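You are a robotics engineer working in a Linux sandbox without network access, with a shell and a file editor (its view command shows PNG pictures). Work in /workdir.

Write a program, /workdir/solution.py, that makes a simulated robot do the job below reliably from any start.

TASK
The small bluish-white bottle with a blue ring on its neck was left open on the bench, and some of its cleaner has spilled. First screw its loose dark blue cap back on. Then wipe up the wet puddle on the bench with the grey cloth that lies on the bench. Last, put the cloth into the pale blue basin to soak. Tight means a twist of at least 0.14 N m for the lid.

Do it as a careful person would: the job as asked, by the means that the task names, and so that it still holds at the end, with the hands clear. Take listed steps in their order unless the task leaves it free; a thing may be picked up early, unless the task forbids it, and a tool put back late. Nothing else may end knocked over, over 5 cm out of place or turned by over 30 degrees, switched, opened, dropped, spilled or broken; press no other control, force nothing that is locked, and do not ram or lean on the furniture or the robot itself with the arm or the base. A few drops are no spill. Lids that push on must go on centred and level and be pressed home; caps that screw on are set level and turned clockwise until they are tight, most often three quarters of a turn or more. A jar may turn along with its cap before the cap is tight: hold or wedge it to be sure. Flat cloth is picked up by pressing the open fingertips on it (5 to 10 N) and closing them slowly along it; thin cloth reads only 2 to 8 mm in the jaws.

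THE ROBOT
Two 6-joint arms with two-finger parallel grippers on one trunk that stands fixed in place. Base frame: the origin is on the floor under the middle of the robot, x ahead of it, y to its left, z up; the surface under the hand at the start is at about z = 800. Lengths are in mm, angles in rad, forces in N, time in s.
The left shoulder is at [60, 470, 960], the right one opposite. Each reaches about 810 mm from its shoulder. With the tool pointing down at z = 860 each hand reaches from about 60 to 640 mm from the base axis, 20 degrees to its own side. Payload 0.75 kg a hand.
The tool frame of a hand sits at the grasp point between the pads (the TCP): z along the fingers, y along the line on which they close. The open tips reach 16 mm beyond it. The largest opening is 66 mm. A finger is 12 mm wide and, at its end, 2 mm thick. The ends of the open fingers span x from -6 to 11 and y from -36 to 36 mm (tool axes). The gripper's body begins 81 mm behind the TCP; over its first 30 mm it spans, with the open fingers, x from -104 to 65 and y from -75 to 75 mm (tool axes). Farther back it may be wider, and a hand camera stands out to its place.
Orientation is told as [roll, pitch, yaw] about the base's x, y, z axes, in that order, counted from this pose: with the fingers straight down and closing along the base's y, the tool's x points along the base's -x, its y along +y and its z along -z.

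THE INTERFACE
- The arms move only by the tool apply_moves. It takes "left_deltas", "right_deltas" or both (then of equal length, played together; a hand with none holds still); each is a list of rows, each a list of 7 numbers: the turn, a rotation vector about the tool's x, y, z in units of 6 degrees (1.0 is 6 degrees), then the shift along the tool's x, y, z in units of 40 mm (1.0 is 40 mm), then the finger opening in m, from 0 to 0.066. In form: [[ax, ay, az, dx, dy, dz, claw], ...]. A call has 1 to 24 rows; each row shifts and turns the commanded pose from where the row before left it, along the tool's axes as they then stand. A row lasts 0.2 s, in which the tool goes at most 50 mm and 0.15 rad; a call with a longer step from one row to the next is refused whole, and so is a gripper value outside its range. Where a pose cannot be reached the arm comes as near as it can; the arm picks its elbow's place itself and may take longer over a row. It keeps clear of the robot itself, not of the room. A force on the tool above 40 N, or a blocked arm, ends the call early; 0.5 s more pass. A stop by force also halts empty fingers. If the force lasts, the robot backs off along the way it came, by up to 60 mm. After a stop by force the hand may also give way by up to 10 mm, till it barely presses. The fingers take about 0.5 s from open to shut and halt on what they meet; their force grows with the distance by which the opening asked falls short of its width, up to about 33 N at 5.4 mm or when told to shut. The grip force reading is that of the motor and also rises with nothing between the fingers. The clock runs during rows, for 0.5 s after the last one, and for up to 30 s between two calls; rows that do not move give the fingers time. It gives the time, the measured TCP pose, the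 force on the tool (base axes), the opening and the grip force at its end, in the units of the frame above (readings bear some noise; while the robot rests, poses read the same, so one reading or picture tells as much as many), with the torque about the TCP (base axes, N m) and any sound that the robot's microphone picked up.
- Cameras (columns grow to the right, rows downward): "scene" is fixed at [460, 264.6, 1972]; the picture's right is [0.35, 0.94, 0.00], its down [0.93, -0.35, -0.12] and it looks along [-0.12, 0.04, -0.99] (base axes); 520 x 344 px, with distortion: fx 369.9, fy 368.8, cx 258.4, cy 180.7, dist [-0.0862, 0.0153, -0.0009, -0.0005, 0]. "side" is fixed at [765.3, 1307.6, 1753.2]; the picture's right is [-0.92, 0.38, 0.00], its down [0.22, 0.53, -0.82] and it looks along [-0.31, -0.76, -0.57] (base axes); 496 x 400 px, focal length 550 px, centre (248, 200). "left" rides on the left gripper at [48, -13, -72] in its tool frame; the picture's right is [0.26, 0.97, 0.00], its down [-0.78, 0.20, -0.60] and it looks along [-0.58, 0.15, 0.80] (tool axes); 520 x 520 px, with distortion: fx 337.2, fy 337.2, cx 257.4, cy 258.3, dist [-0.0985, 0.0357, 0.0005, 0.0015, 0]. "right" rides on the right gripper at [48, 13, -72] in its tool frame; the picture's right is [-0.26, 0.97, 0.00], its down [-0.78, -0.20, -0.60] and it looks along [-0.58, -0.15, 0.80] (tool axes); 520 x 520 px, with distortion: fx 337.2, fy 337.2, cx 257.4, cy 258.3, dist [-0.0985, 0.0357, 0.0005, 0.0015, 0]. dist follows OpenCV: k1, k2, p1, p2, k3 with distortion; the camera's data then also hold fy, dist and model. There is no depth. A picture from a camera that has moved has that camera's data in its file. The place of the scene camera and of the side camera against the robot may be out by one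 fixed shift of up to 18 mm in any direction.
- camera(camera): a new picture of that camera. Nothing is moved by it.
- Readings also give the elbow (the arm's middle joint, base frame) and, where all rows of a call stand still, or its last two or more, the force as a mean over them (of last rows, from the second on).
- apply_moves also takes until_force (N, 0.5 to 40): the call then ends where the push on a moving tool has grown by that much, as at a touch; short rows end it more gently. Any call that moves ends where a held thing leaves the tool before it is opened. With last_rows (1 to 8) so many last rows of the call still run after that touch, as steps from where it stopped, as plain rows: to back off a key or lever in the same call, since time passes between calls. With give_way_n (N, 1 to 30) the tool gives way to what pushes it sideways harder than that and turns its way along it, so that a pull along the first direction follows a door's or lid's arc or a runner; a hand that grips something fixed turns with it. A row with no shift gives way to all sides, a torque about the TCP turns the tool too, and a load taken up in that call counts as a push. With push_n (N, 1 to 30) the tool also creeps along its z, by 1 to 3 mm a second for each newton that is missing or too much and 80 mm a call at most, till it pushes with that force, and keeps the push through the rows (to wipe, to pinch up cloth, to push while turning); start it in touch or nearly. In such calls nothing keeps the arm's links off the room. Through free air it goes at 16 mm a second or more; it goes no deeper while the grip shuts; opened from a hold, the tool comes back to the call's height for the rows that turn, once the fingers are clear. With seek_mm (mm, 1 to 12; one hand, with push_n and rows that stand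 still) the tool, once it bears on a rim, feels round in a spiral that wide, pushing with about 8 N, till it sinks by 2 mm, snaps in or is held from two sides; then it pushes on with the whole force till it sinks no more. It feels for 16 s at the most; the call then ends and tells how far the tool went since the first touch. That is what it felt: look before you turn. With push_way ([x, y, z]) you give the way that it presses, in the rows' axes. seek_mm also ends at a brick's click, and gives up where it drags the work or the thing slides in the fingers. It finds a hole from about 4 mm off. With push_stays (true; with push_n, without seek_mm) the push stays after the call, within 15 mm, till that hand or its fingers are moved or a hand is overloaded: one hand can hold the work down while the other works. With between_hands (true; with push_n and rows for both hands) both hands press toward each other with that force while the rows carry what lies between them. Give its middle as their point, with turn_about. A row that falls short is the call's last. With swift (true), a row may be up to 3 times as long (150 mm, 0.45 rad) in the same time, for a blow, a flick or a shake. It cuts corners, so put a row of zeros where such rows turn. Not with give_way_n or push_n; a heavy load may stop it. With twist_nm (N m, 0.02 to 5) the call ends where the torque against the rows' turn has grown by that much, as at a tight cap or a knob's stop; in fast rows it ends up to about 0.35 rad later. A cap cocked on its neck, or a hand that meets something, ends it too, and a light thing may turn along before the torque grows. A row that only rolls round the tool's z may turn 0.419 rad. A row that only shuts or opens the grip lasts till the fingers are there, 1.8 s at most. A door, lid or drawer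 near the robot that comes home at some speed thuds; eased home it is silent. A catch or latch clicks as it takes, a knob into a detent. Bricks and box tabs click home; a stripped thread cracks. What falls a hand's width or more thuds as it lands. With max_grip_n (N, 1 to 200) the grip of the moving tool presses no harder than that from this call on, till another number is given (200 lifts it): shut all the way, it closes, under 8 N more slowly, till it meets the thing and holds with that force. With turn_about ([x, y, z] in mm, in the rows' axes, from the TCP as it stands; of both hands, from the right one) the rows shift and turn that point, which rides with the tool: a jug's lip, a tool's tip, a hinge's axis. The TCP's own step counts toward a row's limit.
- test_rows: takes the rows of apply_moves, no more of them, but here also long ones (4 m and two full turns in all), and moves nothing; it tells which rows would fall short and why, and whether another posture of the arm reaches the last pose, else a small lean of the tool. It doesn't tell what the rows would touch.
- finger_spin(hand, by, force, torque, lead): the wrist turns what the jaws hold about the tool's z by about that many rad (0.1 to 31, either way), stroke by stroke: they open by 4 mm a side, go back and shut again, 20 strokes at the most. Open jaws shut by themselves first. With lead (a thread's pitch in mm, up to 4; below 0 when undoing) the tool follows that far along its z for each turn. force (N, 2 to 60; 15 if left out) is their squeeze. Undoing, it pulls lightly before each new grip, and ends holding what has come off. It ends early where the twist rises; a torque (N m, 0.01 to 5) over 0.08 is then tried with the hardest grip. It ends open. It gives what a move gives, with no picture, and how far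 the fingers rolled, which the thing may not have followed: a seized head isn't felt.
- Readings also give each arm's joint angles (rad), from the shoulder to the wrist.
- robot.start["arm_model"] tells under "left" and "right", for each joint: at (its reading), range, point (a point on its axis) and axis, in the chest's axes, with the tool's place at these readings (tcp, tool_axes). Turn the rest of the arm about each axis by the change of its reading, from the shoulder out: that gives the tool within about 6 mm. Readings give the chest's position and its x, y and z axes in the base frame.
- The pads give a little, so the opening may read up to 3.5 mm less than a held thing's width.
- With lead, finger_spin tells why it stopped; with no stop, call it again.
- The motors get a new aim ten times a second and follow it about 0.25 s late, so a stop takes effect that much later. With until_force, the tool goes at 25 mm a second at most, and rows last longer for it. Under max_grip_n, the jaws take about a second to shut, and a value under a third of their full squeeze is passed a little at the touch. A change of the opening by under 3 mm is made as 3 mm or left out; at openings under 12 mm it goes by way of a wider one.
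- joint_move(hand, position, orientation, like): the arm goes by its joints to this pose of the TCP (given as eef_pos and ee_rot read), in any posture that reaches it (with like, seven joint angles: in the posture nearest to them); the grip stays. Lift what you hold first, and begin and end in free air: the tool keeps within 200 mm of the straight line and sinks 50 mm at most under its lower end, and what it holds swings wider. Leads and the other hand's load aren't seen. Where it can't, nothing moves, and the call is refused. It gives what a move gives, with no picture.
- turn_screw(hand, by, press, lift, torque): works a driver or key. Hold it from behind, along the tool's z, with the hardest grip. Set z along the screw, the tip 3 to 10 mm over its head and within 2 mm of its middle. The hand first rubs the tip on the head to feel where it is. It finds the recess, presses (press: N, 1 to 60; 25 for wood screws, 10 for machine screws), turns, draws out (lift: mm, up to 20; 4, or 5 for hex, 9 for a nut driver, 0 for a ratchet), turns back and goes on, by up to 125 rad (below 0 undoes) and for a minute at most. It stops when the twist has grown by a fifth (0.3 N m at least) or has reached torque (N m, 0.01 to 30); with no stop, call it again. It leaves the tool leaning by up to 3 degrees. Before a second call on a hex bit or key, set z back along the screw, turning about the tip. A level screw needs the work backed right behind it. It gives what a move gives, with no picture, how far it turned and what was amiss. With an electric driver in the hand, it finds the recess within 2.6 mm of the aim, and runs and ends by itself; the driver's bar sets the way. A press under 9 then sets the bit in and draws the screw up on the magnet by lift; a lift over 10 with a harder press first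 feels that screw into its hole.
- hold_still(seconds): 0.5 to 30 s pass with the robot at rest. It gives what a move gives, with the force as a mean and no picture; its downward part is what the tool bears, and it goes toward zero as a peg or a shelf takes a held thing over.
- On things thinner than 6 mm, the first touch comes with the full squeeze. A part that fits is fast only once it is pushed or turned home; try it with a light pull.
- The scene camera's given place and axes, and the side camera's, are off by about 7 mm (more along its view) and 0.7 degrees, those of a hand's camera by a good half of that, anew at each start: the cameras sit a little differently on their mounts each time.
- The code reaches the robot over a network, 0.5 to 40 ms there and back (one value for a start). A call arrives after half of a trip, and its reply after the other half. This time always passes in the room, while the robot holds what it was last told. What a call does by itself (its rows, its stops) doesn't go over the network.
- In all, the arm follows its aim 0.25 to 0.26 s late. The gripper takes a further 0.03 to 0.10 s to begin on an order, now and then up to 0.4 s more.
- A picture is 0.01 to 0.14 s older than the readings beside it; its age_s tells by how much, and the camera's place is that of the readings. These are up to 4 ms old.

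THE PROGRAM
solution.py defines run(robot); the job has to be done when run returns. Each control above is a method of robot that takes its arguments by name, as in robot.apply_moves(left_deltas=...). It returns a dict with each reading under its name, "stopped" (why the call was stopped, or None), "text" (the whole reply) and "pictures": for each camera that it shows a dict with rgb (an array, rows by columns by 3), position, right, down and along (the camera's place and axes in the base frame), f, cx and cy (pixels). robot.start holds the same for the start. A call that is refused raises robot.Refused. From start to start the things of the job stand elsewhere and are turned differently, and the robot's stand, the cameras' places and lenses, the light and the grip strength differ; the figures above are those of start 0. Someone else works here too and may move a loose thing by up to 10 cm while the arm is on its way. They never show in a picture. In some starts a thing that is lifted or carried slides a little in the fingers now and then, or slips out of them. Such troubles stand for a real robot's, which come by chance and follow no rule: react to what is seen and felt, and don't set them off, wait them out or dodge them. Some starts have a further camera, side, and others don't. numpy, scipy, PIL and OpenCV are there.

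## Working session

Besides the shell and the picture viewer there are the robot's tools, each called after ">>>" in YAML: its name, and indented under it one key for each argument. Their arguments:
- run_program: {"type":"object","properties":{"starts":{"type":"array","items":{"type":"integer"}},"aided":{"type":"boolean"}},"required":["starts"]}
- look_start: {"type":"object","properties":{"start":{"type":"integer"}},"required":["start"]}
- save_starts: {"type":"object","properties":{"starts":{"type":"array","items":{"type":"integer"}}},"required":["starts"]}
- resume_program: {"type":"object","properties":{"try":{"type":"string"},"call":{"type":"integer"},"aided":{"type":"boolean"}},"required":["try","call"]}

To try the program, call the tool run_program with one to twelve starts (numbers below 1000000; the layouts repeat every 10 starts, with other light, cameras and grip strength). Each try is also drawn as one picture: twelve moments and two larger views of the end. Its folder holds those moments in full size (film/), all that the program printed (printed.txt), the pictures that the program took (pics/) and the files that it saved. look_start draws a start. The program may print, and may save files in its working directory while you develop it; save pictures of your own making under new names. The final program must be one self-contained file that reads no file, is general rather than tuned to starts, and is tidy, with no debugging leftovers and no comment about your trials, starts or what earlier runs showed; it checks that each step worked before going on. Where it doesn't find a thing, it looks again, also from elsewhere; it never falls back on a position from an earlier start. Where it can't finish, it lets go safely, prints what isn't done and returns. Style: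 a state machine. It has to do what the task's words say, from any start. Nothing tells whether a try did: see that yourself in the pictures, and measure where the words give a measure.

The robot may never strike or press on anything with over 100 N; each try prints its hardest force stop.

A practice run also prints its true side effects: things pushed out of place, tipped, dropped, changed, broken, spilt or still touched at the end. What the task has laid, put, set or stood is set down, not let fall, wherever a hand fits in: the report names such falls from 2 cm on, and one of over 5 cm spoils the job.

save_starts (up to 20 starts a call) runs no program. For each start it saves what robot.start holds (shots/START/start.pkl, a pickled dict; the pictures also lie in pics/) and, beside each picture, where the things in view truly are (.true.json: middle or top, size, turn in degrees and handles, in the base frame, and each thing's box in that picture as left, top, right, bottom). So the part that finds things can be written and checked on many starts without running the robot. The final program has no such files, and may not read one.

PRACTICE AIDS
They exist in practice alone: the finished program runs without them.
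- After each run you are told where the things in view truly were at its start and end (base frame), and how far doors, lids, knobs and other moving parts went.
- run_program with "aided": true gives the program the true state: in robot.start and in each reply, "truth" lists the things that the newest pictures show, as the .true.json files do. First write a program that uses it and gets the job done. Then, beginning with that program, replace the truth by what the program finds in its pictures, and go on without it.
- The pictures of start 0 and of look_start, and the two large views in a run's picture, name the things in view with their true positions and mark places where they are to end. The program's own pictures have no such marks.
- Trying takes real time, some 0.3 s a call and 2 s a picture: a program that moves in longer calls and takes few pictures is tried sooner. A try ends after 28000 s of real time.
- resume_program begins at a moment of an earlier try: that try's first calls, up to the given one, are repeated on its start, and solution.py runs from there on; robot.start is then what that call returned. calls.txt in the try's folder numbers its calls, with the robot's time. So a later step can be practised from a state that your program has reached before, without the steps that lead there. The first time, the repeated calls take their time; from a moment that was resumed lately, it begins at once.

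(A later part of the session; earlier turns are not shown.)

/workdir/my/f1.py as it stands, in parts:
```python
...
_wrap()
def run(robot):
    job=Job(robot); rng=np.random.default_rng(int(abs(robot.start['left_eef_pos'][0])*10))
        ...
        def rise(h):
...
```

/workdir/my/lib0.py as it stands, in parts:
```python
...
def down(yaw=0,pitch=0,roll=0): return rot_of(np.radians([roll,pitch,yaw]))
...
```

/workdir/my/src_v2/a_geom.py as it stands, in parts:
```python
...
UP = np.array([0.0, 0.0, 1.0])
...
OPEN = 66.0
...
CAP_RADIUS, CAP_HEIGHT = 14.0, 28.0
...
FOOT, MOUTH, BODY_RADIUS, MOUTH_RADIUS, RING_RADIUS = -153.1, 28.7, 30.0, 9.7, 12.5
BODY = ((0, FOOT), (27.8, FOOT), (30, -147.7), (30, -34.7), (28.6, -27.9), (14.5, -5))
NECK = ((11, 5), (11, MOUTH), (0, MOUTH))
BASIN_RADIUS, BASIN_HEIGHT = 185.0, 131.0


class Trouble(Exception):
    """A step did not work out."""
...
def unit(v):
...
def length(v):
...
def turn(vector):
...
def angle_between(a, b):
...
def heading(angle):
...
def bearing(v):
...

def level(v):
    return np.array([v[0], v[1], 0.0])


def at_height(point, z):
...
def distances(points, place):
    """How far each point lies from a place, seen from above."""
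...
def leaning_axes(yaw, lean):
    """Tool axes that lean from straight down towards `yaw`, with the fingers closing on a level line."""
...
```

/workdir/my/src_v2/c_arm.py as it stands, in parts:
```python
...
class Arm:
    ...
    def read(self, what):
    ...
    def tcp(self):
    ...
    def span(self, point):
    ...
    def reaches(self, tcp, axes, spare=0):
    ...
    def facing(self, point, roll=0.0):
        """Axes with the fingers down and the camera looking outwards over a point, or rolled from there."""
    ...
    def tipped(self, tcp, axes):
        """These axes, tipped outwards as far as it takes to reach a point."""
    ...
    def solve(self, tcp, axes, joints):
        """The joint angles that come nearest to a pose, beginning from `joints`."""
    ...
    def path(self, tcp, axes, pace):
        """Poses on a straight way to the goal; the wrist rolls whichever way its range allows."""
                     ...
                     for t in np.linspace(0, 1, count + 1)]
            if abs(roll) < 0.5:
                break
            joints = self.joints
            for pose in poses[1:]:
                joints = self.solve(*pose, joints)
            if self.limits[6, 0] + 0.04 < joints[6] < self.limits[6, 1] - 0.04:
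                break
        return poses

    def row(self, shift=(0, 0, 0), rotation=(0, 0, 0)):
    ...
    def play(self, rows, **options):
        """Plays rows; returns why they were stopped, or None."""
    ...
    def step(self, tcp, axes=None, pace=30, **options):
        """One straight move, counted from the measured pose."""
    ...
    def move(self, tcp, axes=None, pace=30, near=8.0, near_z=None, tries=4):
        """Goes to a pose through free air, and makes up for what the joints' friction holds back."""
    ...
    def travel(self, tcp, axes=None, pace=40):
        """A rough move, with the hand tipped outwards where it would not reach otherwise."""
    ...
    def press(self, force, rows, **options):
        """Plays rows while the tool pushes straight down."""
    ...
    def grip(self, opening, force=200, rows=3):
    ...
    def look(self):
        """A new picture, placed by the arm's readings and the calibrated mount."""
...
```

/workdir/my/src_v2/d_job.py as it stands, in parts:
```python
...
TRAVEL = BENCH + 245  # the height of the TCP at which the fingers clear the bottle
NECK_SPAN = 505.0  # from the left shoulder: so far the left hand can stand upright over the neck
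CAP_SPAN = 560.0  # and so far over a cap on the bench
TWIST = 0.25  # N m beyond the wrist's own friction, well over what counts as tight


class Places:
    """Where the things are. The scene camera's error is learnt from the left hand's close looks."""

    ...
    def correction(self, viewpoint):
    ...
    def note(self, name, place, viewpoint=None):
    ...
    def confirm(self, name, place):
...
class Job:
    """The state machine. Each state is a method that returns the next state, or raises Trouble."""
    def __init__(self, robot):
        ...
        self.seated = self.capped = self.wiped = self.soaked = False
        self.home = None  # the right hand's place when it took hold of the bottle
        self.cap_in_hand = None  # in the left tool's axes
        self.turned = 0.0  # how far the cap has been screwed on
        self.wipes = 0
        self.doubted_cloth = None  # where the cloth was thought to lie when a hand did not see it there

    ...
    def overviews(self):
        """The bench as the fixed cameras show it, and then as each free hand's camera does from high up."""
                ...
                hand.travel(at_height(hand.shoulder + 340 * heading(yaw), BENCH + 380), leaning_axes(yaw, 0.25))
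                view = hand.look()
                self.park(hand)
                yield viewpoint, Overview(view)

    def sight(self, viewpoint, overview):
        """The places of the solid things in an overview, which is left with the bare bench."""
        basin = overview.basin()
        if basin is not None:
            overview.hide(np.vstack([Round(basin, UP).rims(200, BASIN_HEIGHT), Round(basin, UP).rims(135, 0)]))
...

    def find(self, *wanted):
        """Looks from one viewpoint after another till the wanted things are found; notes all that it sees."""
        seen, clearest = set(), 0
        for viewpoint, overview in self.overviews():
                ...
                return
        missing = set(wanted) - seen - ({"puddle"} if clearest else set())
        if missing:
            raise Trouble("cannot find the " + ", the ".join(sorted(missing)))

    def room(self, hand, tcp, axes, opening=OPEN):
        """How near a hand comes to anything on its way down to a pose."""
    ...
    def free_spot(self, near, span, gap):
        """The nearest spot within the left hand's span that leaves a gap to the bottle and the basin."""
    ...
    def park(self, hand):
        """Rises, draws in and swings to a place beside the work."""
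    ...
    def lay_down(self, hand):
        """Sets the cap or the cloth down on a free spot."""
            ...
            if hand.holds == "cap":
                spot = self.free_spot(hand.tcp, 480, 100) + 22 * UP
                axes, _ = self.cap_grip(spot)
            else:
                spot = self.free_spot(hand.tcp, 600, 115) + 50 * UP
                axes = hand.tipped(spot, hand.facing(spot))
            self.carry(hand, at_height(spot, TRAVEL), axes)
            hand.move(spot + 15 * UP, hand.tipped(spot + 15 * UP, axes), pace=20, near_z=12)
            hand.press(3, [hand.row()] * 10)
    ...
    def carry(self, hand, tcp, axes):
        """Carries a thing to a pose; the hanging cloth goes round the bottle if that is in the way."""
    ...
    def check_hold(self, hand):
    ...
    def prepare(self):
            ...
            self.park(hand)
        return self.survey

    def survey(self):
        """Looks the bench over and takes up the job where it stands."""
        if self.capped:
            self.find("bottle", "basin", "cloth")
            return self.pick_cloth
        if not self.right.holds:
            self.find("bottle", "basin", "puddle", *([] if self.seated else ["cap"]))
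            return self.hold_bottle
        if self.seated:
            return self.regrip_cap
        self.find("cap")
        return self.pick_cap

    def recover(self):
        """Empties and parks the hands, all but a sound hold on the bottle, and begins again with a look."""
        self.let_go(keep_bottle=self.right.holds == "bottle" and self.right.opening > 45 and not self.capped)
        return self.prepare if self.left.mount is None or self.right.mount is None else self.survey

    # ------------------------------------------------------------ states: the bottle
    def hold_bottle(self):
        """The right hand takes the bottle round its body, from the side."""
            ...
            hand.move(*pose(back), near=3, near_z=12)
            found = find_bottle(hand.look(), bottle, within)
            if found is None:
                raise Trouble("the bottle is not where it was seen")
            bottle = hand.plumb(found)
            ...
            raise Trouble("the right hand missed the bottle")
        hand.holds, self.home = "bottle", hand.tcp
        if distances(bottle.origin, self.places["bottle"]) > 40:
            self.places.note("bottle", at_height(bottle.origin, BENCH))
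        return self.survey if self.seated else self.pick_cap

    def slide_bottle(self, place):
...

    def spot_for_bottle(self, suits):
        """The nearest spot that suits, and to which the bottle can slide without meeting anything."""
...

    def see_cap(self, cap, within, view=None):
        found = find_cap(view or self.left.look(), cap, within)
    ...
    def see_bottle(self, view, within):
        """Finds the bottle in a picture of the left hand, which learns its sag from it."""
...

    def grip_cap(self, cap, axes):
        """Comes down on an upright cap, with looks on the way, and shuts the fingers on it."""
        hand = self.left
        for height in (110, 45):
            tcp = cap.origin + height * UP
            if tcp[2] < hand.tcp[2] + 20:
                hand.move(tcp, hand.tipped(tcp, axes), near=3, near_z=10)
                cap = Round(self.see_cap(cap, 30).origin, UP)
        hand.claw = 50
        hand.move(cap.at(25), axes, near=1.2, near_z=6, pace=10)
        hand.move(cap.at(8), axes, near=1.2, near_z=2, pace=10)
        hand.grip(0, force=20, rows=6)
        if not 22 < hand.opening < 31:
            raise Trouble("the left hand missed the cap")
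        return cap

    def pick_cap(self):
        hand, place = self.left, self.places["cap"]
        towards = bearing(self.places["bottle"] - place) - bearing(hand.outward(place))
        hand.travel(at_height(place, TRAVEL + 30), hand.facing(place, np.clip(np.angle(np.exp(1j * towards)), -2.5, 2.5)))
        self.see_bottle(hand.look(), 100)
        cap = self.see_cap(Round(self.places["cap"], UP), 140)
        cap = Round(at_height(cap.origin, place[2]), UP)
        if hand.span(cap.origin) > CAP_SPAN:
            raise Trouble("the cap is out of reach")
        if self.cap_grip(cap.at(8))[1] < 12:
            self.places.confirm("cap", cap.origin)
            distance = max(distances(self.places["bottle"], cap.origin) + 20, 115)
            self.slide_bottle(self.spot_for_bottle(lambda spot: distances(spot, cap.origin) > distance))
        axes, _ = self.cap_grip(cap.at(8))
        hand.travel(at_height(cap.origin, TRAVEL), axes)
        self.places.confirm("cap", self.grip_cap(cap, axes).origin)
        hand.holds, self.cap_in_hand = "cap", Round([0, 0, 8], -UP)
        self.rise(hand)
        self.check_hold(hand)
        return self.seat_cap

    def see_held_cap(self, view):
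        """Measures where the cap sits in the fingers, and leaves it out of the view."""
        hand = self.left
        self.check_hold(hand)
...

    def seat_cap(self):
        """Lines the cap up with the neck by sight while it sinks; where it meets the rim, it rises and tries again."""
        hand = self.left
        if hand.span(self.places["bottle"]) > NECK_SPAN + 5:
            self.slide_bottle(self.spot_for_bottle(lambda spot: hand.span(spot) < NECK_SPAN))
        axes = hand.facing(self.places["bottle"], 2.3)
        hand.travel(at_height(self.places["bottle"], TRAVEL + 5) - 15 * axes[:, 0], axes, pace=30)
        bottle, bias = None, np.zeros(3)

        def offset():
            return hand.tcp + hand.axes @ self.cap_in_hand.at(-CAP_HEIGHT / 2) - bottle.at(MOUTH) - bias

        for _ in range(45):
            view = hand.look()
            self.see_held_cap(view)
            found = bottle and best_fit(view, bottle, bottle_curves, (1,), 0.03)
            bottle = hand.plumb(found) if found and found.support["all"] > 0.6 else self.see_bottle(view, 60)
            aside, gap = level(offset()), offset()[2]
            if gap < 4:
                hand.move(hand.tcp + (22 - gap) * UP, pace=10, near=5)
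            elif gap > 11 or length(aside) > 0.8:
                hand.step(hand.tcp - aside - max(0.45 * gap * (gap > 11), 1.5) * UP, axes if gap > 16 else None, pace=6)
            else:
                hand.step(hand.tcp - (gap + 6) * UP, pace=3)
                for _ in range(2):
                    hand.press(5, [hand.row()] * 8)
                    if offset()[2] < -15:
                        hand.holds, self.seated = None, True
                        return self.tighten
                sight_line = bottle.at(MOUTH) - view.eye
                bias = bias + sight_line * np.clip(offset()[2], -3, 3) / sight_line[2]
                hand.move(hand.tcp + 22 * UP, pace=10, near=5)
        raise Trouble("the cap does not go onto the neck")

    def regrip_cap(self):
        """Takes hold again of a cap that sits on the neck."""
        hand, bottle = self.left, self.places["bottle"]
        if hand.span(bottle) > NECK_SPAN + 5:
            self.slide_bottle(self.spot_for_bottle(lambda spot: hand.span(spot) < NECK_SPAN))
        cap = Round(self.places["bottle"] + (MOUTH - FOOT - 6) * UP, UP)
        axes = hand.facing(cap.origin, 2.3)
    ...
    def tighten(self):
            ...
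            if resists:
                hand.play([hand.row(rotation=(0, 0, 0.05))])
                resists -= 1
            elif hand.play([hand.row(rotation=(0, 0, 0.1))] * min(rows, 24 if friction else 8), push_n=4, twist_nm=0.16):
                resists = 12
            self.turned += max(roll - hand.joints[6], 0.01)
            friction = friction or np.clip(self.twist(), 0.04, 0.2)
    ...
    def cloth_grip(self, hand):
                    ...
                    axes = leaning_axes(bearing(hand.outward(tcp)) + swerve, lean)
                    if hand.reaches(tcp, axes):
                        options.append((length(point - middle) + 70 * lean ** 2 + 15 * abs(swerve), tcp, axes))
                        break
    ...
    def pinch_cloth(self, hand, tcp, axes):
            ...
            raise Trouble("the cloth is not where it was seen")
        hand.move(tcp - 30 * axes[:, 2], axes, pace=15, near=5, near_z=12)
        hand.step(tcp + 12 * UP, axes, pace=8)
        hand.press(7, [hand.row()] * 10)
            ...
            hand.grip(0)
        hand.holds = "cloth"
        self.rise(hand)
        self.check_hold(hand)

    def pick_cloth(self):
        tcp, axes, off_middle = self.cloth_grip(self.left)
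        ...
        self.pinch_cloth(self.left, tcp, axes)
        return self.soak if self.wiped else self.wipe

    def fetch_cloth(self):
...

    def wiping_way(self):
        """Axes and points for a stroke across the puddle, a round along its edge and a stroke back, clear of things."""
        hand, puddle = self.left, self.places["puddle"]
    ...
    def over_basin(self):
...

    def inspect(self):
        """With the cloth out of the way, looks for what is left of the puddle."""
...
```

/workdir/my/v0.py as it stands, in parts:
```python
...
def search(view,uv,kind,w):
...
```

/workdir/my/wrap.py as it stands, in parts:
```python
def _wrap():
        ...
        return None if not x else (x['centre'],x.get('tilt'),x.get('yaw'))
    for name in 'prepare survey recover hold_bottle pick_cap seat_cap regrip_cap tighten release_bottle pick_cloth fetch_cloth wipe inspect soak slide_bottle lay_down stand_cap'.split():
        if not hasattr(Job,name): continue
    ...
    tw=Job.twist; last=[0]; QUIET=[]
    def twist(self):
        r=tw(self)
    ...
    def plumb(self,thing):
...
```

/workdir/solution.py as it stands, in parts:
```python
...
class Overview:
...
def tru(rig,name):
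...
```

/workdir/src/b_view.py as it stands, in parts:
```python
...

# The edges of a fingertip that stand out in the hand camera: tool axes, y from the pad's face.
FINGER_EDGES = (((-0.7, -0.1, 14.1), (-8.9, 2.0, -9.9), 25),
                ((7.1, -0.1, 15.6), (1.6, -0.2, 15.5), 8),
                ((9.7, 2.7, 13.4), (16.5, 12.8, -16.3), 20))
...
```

View /workdir/my/a.png

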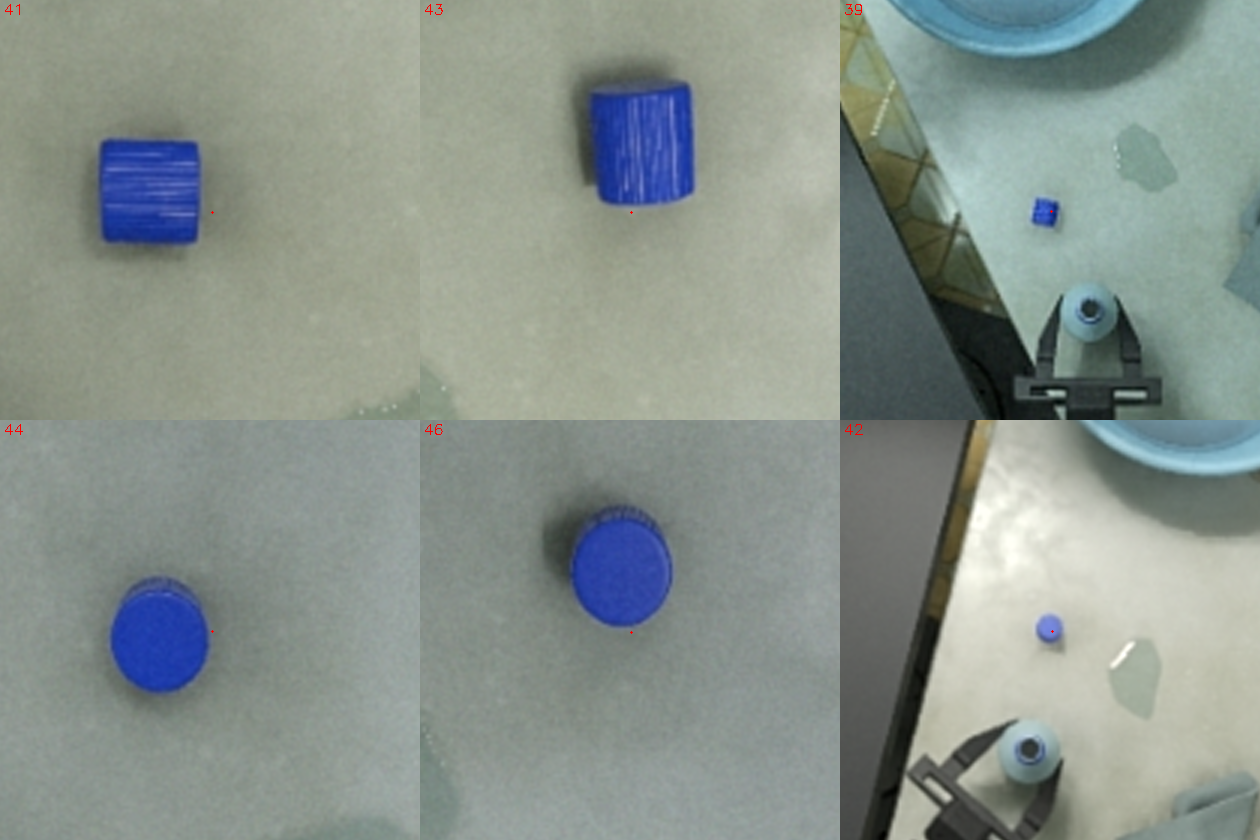

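```bash
cd /workdir && python3 - <<'E'
def sub(p,*pairs):
    s=open(p).read()
    for a,b in pairs:
        assert s.count(a)==1,(p,a,s.count(a))
        s=s.replace(a,b)
    open(p,'w').write(s)
def between(p,a,b,new):
    s=open(p).read(); i=s.index(a); j=s.index(b,i); open(p,'w').write(s[:i]+new+s[j:])

sub('src/a_geom.py',("NECK = ((11, 5), (11, MOUTH), (0, MOUTH))\n","NECK = ((11, 5), (11, MOUTH), (0, MOUTH))\nCAP_SEAT = 21.0  # the height of the cap's middle when it is on the neck\n"))
sub('src/b_view.py',("""

# The edges of a fingertip""",'''

def find_loose_cap(view, place, within):
    """The cap on the bench, standing or lying, or None. Which of its ends is the open one is not yet known."""
    found = []
    for axis in [UP] + [heading(yaw) for yaw in np.arange(8) * np.pi / 8]:
        cap = find_cap(view, Round(place, axis), within)
        if cap and abs(cap.axis[2] - axis[2]) < 0.3:
            found.append(Round(cap.origin, UP if axis[2] else level(cap.axis), cap.support))
            if cap.support["all"] > 0.93:
                break
    return max(found, key=lambda cap: cap.support["all"], default=None)


def hollowness(view, cap):
    return 0


def is_reversed(view, cap):
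    """Whether the end that is taken for the cap's closed one is in fact the open one."""
    return False


# The edges of a fingertip'''))

sub('src/c_arm.py',
("""            if abs(roll) < 0.5:
                break
            joints = self.joints
            for pose in poses[1:]:
                joints = self.solve(*pose, joints)
            if self.limits[6, 0] + 0.04 < joints[6] < self.limits[6, 1] - 0.04:
                break
        return poses
""","""            if abs(roll) < 0.5 or self.slack(poses)[6] > 0.04:
                break
        return poses

    def slack(self, poses):
        \"\"\"How far each joint is from the ends of its range after following these poses.\"\"\"
        joints = self.joints
        for pose in poses[1:]:
            joints = self.solve(*pose, joints)
        return np.minimum(joints - self.limits[:, 0], self.limits[:, 1] - joints)

    def gets_to(self, tcp, axes):
        return self.reaches(tcp, axes) and self.slack(self.path(tcp, axes, 40))[4:].min() > 0.1
"""))

J='src/d_job.py'
sub(J,
("CAP_SPAN = 560.0  # and so far over a cap on the bench\n","LEANS = (0, 0.2, 0.4, 0.58, 0.75, -0.2, -0.4, -0.62)  # with these the hand's body stays off the bench\nWIPING_ROOM = 125.0  # from the bottle to the puddle's middle\n"),
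("self.home = None  # the right hand's place when it took hold of the bottle","self.home = None  # the right hand's place when it took the bottle, for as long as that is not back"),
("        self.wipes = 0\n","        self.wipes = self.missed_pinches = 0\n"),
('''    def find(self, *wanted):
        """Looks from one viewpoint after another till the wanted things are found; notes all that it sees."""
''','''    def search(self, *wanted):
        """Looks from one viewpoint after another for the wanted things and notes all it sees; gives the missing."""
'''),
('''                return
        missing = set(wanted) - seen - ({"puddle"} if clearest else set())
        if missing:
            raise Trouble("cannot find the " + ", the ".join(sorted(missing)))
''','''                break
        return set(wanted) - seen - ({"puddle"} if clearest else set())

    def find(self, *wanted):
        missing = self.search(*wanted)
        if missing:
            raise Trouble("cannot find the " + ", the ".join(sorted(missing)))

    def keep_track(self, viewpoint, overview):
        """Follows the bottle and the basin in an overview, in case someone has moved them."""
        for name, place in self.sight(viewpoint, overview).items():
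            if name in ("bottle", "basin") and 20 < distances(place + self.places.correction(viewpoint), self.places[name]) < 140:
                self.places.note(name, place, viewpoint)
'''),
('''                spot = self.free_spot(hand.tcp, 480, 100) + 22 * UP
                axes, _ = self.cap_grip(spot)
''','''                spot = self.free_spot(hand.tcp, 430, 115) + 22 * UP
                axes = self.cap_pose(spot, lambda axes: unrest(axes @ self.cap_in_hand.axis))
'''),
("            self.carry(hand, at_height(spot, TRAVEL), axes)\n","            self.carry(hand, at_height(spot - 60 * axes[:, 2], TRAVEL), axes)\n"),
('''class Places:
''','''def unrest(axis):
    """How ill a cap with this axis is set down: best standing, else lying, and worst upside down."""
    tilt = angle_between(axis, UP)
    return min(tilt, abs(tilt - np.pi / 2) + 0.45, np.pi - tilt + 0.9)


class Places:
'''),
)
between(J,"    def survey(self):","    def recover(self):",'''    def survey(self):
        """Looks the bench over and takes up the job where it stands."""
        if self.right.holds:
            if self.capped:
                return self.release_bottle
            return self.regrip_cap if self.seated or self.search("cap") else self.pick_cap
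        if not self.capped:
            self.find("bottle", "basin", *([] if "puddle" in self.places.sightings else ["puddle"]))
            return self.hold_bottle
        self.find("bottle", "basin", "cloth")
        if self.wipes and not self.wiped:
            self.look_at_puddle()
        self.soaked = not self.must_wipe() and distances(self.places["cloth"], self.places["basin"]).max() < 140
        if self.soaked:
            return None if self.home is None else self.hold_bottle
        return self.hold_bottle if self.crowds_puddle(self.places["bottle"]) else self.pick_cloth

''')
sub(J,
('''            found = find_bottle(hand.look(), bottle, within)
            if found is None:
''','''            view = hand.look()
            if self.seated:
                cap = self.see_cap(Round(bottle.at(CAP_SEAT), UP), within + 5, view)
                view.cover(cap.rims(CAP_RADIUS, -CAP_HEIGHT / 2, CAP_HEIGHT / 2))
                bottle = Round(cap.at(-CAP_SEAT), UP)
            found = find_bottle(view, bottle, within)
            if found is None:
'''),
('''        hand.holds, self.home = "bottle", hand.tcp
''','''        hand.holds = "bottle"
        if self.home is None:
            self.home = hand.tcp
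'''),
("        return self.survey if self.seated else self.pick_cap\n","        return self.survey\n"),
)
between(J,"    def spot_for_bottle(self","    def see_cap(self",'''    def spot_for_bottle(self, suits, near):
        """The spot nearest to a place that suits, and to which the bottle can slide without meeting anything."""
        bottle, spots = self.places["bottle"], GRID[24:120:2, 80:280:2].reshape(-1, 3)
        avoid = [(self.places["basin"], BASIN_RADIUS + 50), (self.places["puddle"].mean(0), 80)]
        avoid += [] if self.left.holds or self.seated else [(self.places["cap"], 60)]
        for spot in spots[np.argsort(distances(spots, near))]:
            way = np.linspace(bottle, spot, 12)
            if 420 < self.right.span(spot) < 720 and suits(spot) and all(
                    distances(way, place).min() > min(gap, distances(bottle, place) - 1) for place, gap in avoid):
                return spot
        raise Trouble("there is no free spot for the bottle")

    def bring_neck_in_reach(self):
        bottle = self.places["bottle"]
        if self.left.span(bottle) > NECK_SPAN + 5:
            self.slide_bottle(self.spot_for_bottle(lambda spot: self.left.span(spot) < NECK_SPAN, bottle))

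    def crowds_puddle(self, place, spare=0):
        return self.must_wipe() and distances(place, self.places["puddle"].mean(0)) < WIPING_ROOM + spare

    def set_bottle_back(self):
        """Lets go of the bottle where it was taken, or beside that while the cloth needs the room."""
        hand = self.right
        home = self.places["bottle"] + level(self.home - hand.tcp)
        away = level(home - self.places["puddle"].mean(0))
        place = home + unit(away) * np.clip(165 - length(away), 0, 25) * self.must_wipe()
        place[0] = max(place[0], min(home[0], 265))
        if self.capped and self.crowds_puddle(place, 10):
            place = self.spot_for_bottle(lambda spot: not self.crowds_puddle(spot, 30), home)
        if hand.opening > 45:
            self.slide_bottle(place)
            if distances(hand.tcp, self.home) < 33:
                self.home = None
        hand.grip(OPEN, rows=4)
        hand.holds = None

    def release_bottle(self):
        self.set_bottle_back()
        self.park(self.right)
        return self.survey

    # ------------------------------------------------------------ states: the cap

    def cap_pose(self, tcp, fault, yaws=None):
        """Of the axes with which the left hand has room at a point, those with the least `fault(axes)`."""
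        hand, options = self.left, []
        outward = bearing(hand.outward(tcp))
        for yaw in outward + np.arange(-2.7, 2.8, 0.15) if yaws is None else yaws:
            for lean in LEANS:
                axes = leaning_axes(yaw, lean)
                room = self.room(hand, tcp, axes, 50)
                if room > 12:
                    options.append((300 * fault(axes) - min(room, 35) + 2 * abs(wrapped(yaw - outward) - 0.5), axes))
        for _, axes in sorted(options, key=lambda option: option[0]):
            if hand.gets_to(tcp, axes):
                return axes
        raise Trouble("the left hand has no room for the cap")

    def cap_grip(self, cap):
        """Axes that hold the cap across, from as near over its closed end as can be."""
        yaws = None if abs(cap.axis[2]) > 0.5 else (bearing(cap.axis), bearing(-cap.axis))
        return self.cap_pose(cap.origin + 8 * UP, lambda axes: angle_between(cap.axis, -axes[:, 2]), yaws)

''')
between(J,"    def grip_cap(self","    def see_held_cap(self",'''    def grip_cap(self, cap, axes):
        """Comes in on the cap, with looks on the way, and shuts the fingers on it; None if it is the other way round."""
        hand = self.left

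        def before(distance):
            return cap.origin + 8 * UP - distance * axes[:, 2]

        for distance in (102, 37):
            if before(distance)[2] < hand.tcp[2] + 20:
                hand.move(before(distance), hand.tipped(before(distance), axes), near=3, near_z=10)
                view = hand.look()
                found = self.see_cap(cap, 30, view)
                if is_reversed(view, found):
                    return None
                cap = Round(found.origin, cap.axis)
        hand.claw = 50
        hand.move(before(17), axes, near=1.2, near_z=6, pace=10)
        hand.move(before(0), axes, near=1.2, near_z=2, pace=10)
        hand.grip(0, force=20, rows=6)
        if not 22 < hand.opening < 31:
            raise Trouble("the left hand missed the cap")
        self.cap_in_hand = Round(-8 * UP @ axes, cap.axis @ axes)
        return cap

    def lift_cap(self):
        """Lifts the cap. One that is not upright in the fingers is set down better, to be taken again."""
        hand = self.left
        hand.holds = "cap"
        self.rise(hand)
        self.check_hold(hand)
        if angle_between(self.cap_in_hand.axis, -UP) < 0.1:
            return self.seat_cap
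        self.turnovers += 1
        if self.turnovers > 8:
            raise Trouble("the cap does not stand upright")
        self.lay_down(hand)
        self.park(hand)
        return self.survey

    def pick_cap(self):
        hand, place = self.left, self.places["cap"]
        towards = wrapped(bearing(self.places["bottle"] - place) - bearing(hand.outward(place)))
        hand.travel(at_height(place, TRAVEL + 30), hand.facing(place, np.clip(towards, -2.5, 2.5)))
        self.see_bottle(hand.look(), 100)
        cap = find_loose_cap(hand.look(), self.places["cap"], 140)
        if cap is None:
            raise Trouble("the cap is not where it was seen")
        cap = Round(at_height(cap.origin, place[2]), cap.axis)
        bottle = self.places["bottle"]
        if distances(bottle, cap.origin) < (75 if cap.axis[2] else 110):
            self.places.confirm("cap", cap.origin)
            self.slide_bottle(self.spot_for_bottle(lambda spot: distances(spot, cap.origin) > 115, bottle))
        likelier = -cap.axis if cap.axis @ hand.outward(place) > 0 else cap.axis
        for cap.axis in (likelier, -likelier):
            axes = self.cap_grip(cap)
            hand.travel(at_height(cap.origin - 100 * axes[:, 2], TRAVEL), axes)
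            gripped = self.grip_cap(cap, axes)
            if gripped:
                self.places.confirm("cap", gripped.origin)
                return self.lift_cap
            self.rise(hand)
        raise Trouble("cannot tell the cap's ends apart")

''')
between(J,"    def seat_cap(self):","    def twist(self):",'''    def seat_cap(self):
        """Lines the cap up with the neck by sight while it sinks; where it meets the rim, it rises and tries again."""
        hand = self.left
        self.bring_neck_in_reach()
        axes = hand.facing(self.places["bottle"], 2.3)
        hand.travel(at_height(self.places["bottle"], TRAVEL + 5) - 15 * axes[:, 0], axes, pace=30)
        bottle, bias = None, np.zeros(3)

        def offset():
            return hand.tcp + hand.axes @ self.cap_in_hand.at(-CAP_HEIGHT / 2) - bottle.at(MOUTH) - bias

        for _ in range(45):
            view = hand.look()
            self.see_held_cap(view)
            found = bottle and best_fit(view, bottle, bottle_curves, (1,), 0.03)
            bottle = hand.plumb(found) if found and found.support["all"] > 0.6 else self.see_bottle(view, 60)
            aside, gap = level(offset()), offset()[2]
            if gap < 11 and length(aside) < 0.8:
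                hand.step(hand.tcp - max(gap + 6, 3) * UP, pace=3)
                for _ in range(2):
                    hand.press(5, [hand.row()] * 8)
                    if offset()[2] < -15:
                        hand.holds, self.seated = None, True
                        return self.tighten
                sight_line = bottle.at(MOUTH) - view.eye
                bias = bias + sight_line * np.clip(offset()[2], -3, 3) / sight_line[2]
                hand.move(hand.tcp + 22 * UP, pace=10, near=5)
            elif gap < 3.5:
                hand.move(hand.tcp + (22 - gap) * UP, pace=10, near=5)
            else:
                hand.step(hand.tcp - aside - max(0.45 * (gap - 10), 1.5) * UP, axes if gap > 25 else None, pace=6)
        raise Trouble("the cap does not go onto the neck")

    def regrip_cap(self):
        """Takes hold again of a cap that is on the neck; one that was not set there is lifted and set anew."""
        hand = self.left
        self.bring_neck_in_reach()
        cap = Round(self.places["bottle"] + (CAP_SEAT - FOOT) * UP, UP)
        axes = hand.facing(cap.origin, 2.3)
        hand.travel(at_height(cap.origin, TRAVEL + 10), axes)
        cap = find_cap(hand.look(), cap, 60)
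        if cap is None or not self.grip_cap(Round(cap.origin, UP), axes):
            self.seated, self.turned = False, 0.0
            raise Trouble("cannot find the cap")
        return self.tighten if self.seated else self.lift_cap

''')
sub(J,
("        self.wipes = self.missed_pinches = 0\n","        self.turnovers = self.missed_pinches = self.wipes = 0\n"),
("hand.play([hand.row(rotation=(0, 0, 0.05))])","hand.play([hand.row(rotation=(0, 0, 0.035))])"),
("                resists = 12\n","                resists = 16\n"),
("                    if hand.reaches(tcp, axes):\n","                    if hand.reaches(tcp, axes, 12 * self.missed_pinches * (hand is self.left)):\n"),
('''        hand.move(tcp - 30 * axes[:, 2], axes, pace=15, near=5, near_z=12)
''','''        self.missed_pinches += 1
        hand.move(tcp - 30 * axes[:, 2], axes, pace=15, near=5, near_z=12)
'''),
('''        hand.holds = "cloth"
        self.rise(hand)
        self.check_hold(hand)
''','''        hand.holds = "cloth"
        self.rise(hand)
        self.check_hold(hand)
        self.missed_pinches = 0
'''),
("        return self.soak if self.wiped else self.wipe\n","        return self.wipe if self.must_wipe() else self.soak\n"),
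('''    def wiping_way(self):
''','''    def must_wipe(self):
        return not self.wiped and self.wipes < 5

    def wiping_way(self):
'''),
('''        hand = self.left
        axes, way = self.wiping_way()
''','''        hand = self.left
        self.keep_track(*next(self.overviews()))
        if self.crowds_puddle(self.places["bottle"], -15):
            raise Trouble("the bottle stands too near the puddle")
        axes, way = self.wiping_way()
'''),
)
between(J,"    def inspect(self):","def run(robot):",'''    def look_at_puddle(self):
        """Looks for what is left of the puddle, from the first viewpoint that shows its place."""
        for viewpoint, overview in self.overviews():
            self.keep_track(viewpoint, overview)
            middle = self.places["puddle"].mean(0) - self.places.correction(viewpoint)
            if overview.wetness()[1][distances(GRID, middle) < 45].mean() > 0.8:
                left_over, _ = overview.puddle(100, distances(GRID, middle) < 80)
                self.wiped = left_over is None
                if not self.wiped:
                    self.places.note("puddle", left_over, viewpoint)
                return

    def inspect(self):
        self.over_basin()
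        self.look_at_puddle()
        return self.wipe if self.must_wipe() else self.soak

    def soak(self):
        """Lowers the cloth to the bottom of the basin and lets go."""
        hand = self.left
        self.over_basin()
        basin = self.places["basin"]
        hand.travel(basin + 220 * UP, hand.facing(basin), pace=25)
        hand.move(basin + 62 * UP, hand.tipped(basin + 62 * UP, hand.facing(basin)), pace=15, near_z=10)
        hand.grip(OPEN, rows=5)
        hand.holds = None
        self.park(hand)
        return self.survey


''')
sub('src/a_geom.py',("def level(v):","def wrapped(angle):\n    return (angle + np.pi) % (2 * np.pi) - np.pi\n\n\ndef level(v):"))
sub('my/wrap.py',("slide_bottle lay_down stand_cap","slide_bottle lay_down lift_cap"))
E
cat my/wrap.py > my/full.py; cat >> my/full.py <<'E'
def run(robot):
    try: Job(robot).run()
    finally: dump()
E
cat my/wrap.py > my/f1.py; cat >> my/f1.py <<'E'
def run(robot):
    job=Job(robot); rng=np.random.default_rng(int(abs(robot.start['left_eef_pos'][0])*10))
    try:
        job.prepare(); job.survey(); job.hold_bottle(); job.survey(); job.pick_cap()
        hand=job.left
        # pretend that the cap is held lying, so that the program itself turns it over
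        for k in range(3):
            job.cap_in_hand=Round(job.cap_in_hand.origin,job.cap_in_hand.axis if k else turn([0,0.3,0])@-UP) if k==0 else Round(job.cap_in_hand.origin,job.cap_in_hand.axis)
            if k==0:
                hand.holds='cap'; job.rise(hand); job.cap_in_hand.axis=np.array([0,0,-1.])
                spot=job.free_spot(hand.tcp,430,115)+25*UP; axes=leaning_axes(bearing(hand.outward(spot)),0.85)
                hand.travel(at_height(spot-60*axes[:,2],TRAVEL),axes); hand.move(spot+15*UP,axes,pace=20,near_z=12); hand.press(3,[hand.row()]*10)
                hand.grip(OPEN); hand.holds=None; job.park(hand)
            else:
                job.lift_cap()
            job.survey(); print(tru(job.rig,'lid'))
            job.pick_cap()
    except Trouble as t: print('TROUBLE',t)
    finally: dump()
E
sh mk.sh my/f1.py && python3 -m pyflakes solution.py | head
```

```text
python3.13: No module named pyflakes
```

>>> run_program:
  starts: [19,15]
  aided: true

```text
start 19: the program ran to its end; ended at 45 s after 35 calls; force stops 0; side effects: tile wash is still touched; tile wash/cap is still touched; picture: runs/020_start19/film.png
truly, at the start (base frame, mm): tile wash bottle middle [328.0, 17.0, 891.0], turned 3.0 degrees; square grey cloth middle [569.0, -43.0, 818.0], its own corners [[597.0, 30.0, 803.0], [528.0, -51.0, 803.0], [582.0, -192.0, 803.0], [483.0, -22.0, 804.0]], 33% lying open; pale blue basin middle [464.0, 461.0, 866.0], turned 179.0 degrees; lid middle [360.0, 170.0, 814.0], turned -90.0 degrees
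truly, at the end (base frame, mm): tile wash bottle middle [330.0, 18.0, 892.0], turned 3.0 degrees; square grey cloth middle [569.0, -43.0, 818.0], its own corners [[597.0, 30.0, 803.0], [528.0, -51.0, 803.0], [582.0, -192.0, 803.0], [483.0, -22.0, 804.0]], 33% lying open; pale blue basin middle [464.0, 461.0, 866.0], turned 179.0 degrees; lid middle [334.0, 179.0, 941.0], turned -123.0 degrees
truly, parts that move: yellow bench drawer slides from 0 (shut) to 330 (open) mm: 0 at the start, 0 to 0 on the way, 0 at the end; green bench drawer slides from 0 (shut) to 330 (open) mm: 0 at the start, 0 to 0 on the way, 0 at the end
== prepare t=0.0 call=0
== survey t=2.5 call=4
  seen basin [461.1 463.1] bottle [320.  15.] cap [354.1 173. ] cloth [559.4 -47.5] puddle [466.7 152.2]
== hold_bottle t=2.5 call=5
  [8] find_bottle (array([338.3,  14.9, 957. ]), array([ 3.1, -0.7]), {'ring': 0.99, 'body': 0.96, 'all': 0.97})
  [11] find_bottle (array([333.7,  14.9, 961.1]), array([-0.5, -0.6]), {'ring': 0.99, 'body': 0.98, 'all': 0.98})
  [13] find_bottle (array([333.5,  17.1, 958.6]), array([-0.4, -0.4]), {'ring': 0.97, 'body': 0.95, 'all': 0.95})
  true ([329.0, 17.0, 892.0], 0, 3.0) ([360.0, 170.0, 814.0], 0, -90.0) ([569.0, -43.0, 818.0], None, None)
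== survey t=17.2 call=16
  seen basin [461.2 462.9] bottle [320.  15.] cap [353.7 173. ] cloth [559.4 -47.5] puddle [466.7 152.2]
== pick_cap t=17.2 call=17
  [19] find_bottle (array([328.7,   9.1, 959.9]), array([2.3, 1.5]), {'ring': 0.99, 'body': 0.95, 'mouth': 0.82, 'all': 0.93})
  [20] find_cap (array([356.5, 166.9, 807.6]), array([0.3, 7.2]), {'body': 0.99, 'all': 0.99})
  [23] find_cap (array([360. , 170.4, 807.8]), array([-13.2,  -5.2]), {'body': 0.95, 'all': 0.95})
  [25] find_cap (array([357.6, 171.3, 812.6]), array([-0.2,  0.9]), {'body': 0.92, 'all': 0.92})
  true ([330.0, 17.0, 892.0], 0, 3.0) ([360.0, 170.0, 814.0], 0, -90.0) ([569.0, -43.0, 818.0], None, None)
  [32] apply_moves: ["left hand out of reach, approached as far as the arm can: row 6 (row 6: the arm can't take that pose from this posture; short by 5.0 mm and 0.0 rad)"]
  [33] apply_moves: ["left hand out of reach, approached as far as the arm can: row 1 (row 1: the arm can't take that pose from this posture; short by 16.0 mm and 0.0 rad)"]
  [34] apply_moves: ["left hand out of reach, approached as far as the arm can: row 1 (row 1: the arm can't take that pose from this posture; short by 14.0 mm and 0.0 rad)"]
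  [35] apply_moves: ["left hand out of reach, approached as far as the arm can: row 1 (row 1: the arm can't take that pose from this posture; short by 15.0 mm and 0.0 rad)"]
TROUBLE the left hand does not reach its goal

start 15: the program ran to its end; ended at 74 s after 51 calls; force stops 0; side effects: tile wash is still touched; picture: runs/020_start15/film.png
truly, at the start (base frame, mm): tile wash bottle middle [314.0, 76.0, 891.0], turned 118.0 degrees; square grey cloth middle [519.0, -43.0, 818.0], its own corners [[547.0, 30.0, 803.0], [478.0, -51.0, 803.0], [532.0, -192.0, 803.0], [433.0, -22.0, 804.0]], 33% lying open; pale blue basin middle [511.0, 402.0, 866.0], turned -91.0 degrees; lid middle [310.0, 170.0, 814.0], turned -90.0 degrees
truly, at the end (base frame, mm): tile wash bottle middle [315.0, 77.0, 892.0], turned 119.0 degrees; square grey cloth middle [519.0, -43.0, 818.0], its own corners [[547.0, 30.0, 803.0], [478.0, -51.0, 803.0], [532.0, -192.0, 803.0], [433.0, -22.0, 804.0]], 33% lying open; pale blue basin middle [511.0, 402.0, 866.0], turned -91.0 degrees; lid middle [291.0, 217.0, 814.0], turned -136.0 degrees; green bench drawer middle [404.0, 200.0, 669.0], slid to 0.0 (shut 0.0, open 330.0)
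truly, parts that move: green bench drawer slides from 0 (shut) to 330 (open) mm: 0 at the start, 0 to 0 on the way, 0 at the end; yellow bench drawer slides from 0 (shut) to 330 (open) mm: 0 at the start, 0 to 0 on the way, 0 at the end
find_cap (array([314.5, 176.3, 808.7]), array([-5.3,  3.3]), {'body': 0.99, 'all': 0.99})
  [23] find_cap (array([315.9, 174.5, 810.2]), array([-13.6,   2.9]), {'body': 0.95, 'all': 0.95})
  [25] find_cap (array([312.3, 176.3, 814. ]), array([-0.4,  0.7]), {'body': 0.95, 'all': 0.95})
  true ([315.0, 77.0, 892.0], 0, 118.0) ([310.0, 170.0, 814.0], 0, -90.0) ([519.0, -43.0, 818.0], None, None)
== survey t=54.0 call=40
  seen basin [509.6 402.9] bottle [317.   82.2]* cap [293.2 222.8] cloth [515.9 -39.3] puddle [424.7 153.6] [17.  14.7] [14.5 15.3]
{'name': 'lid', 'centre': [291.0, 217.0, 814.0], 'size': [28.0, 28.0, 28.0], 'yaw': -136.0, 'tilt': 90, 'foot_top_z': [794.0, 833.0]}
== pick_cap t=54.0 call=41
  [43] find_bottle (array([313.2,  85.8, 948.3]), array([ 1.6, -2.2]), {'ring': 0.99, 'body': 0.95, 'mouth': 0.79, 'all': 0.92})
  [44] find_cap (array([295.8, 224.1, 826.4]), array([-3.1,  4.6]), {'body': 0.7, 'all': 0.7})
  [44] find_cap None
  [44] find_cap (array([295.8, 223. , 821.9]), array([42.6, 38.2]), {'body': 0.86, 'all': 0.86})
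  [44] find_cap (array([296.7, 223.4, 819.6]), array([41.3, 39.4]), {'body': 0.86, 'all': 0.86})
  [44] find_cap (array([297. , 222.4, 811.8]), array([40.1, 40.8]), {'body': 0.83, 'all': 0.83})
  [44] find_cap (array([296.5, 222.2, 812.7]), array([-37.1,  43.3]), {'body': 0.84, 'all': 0.84})
  [44] find_cap (array([296.8, 221.6, 808.5]), array([-38.7,  42.1]), {'body': 0.92, 'all': 0.92})
  [44] find_cap (array([296.7, 221.8, 809.7]), array([-39.7,  41.1]), {'body': 0.93, 'all': 0.93})
  [47] find_cap (array([294.5, 221.3, 808.6]), array([-39. ,  41.9]), {'body': 0.99, 'all': 0.99})
  [48] apply_moves: ["left hand out of reach, approached as far as the arm can: row 1 (row 1: the arm can't take that pose from this posture; short by 11.0 mm and 0.0 rad)"]
  [49] apply_moves: ["left hand out of reach, approached as far as the arm can: row 1 (row 1: the arm can't take that pose from this posture; short by 27.0 mm and 0.0 rad)"]
  [50] apply_moves: ["left hand out of reach, approached as far as the arm can: row 1 (row 1: the arm can't take that pose from this posture; short by 28.0 mm and 0.0 rad)"]
  [51] apply_moves: ["left hand out of reach, approached as far as the arm can: row 1 (row 1: the arm can't take that pose from this posture; short by 26.0 mm and 0.0 rad)"]
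  true ([315.0, 77.0, 892.0], 0, 119.0) ([291.0, 217.0, 814.0], 90, -136.0) ([519.0, -43.0, 818.0], None, None)
TROUBLE the left hand does not reach its goal
```

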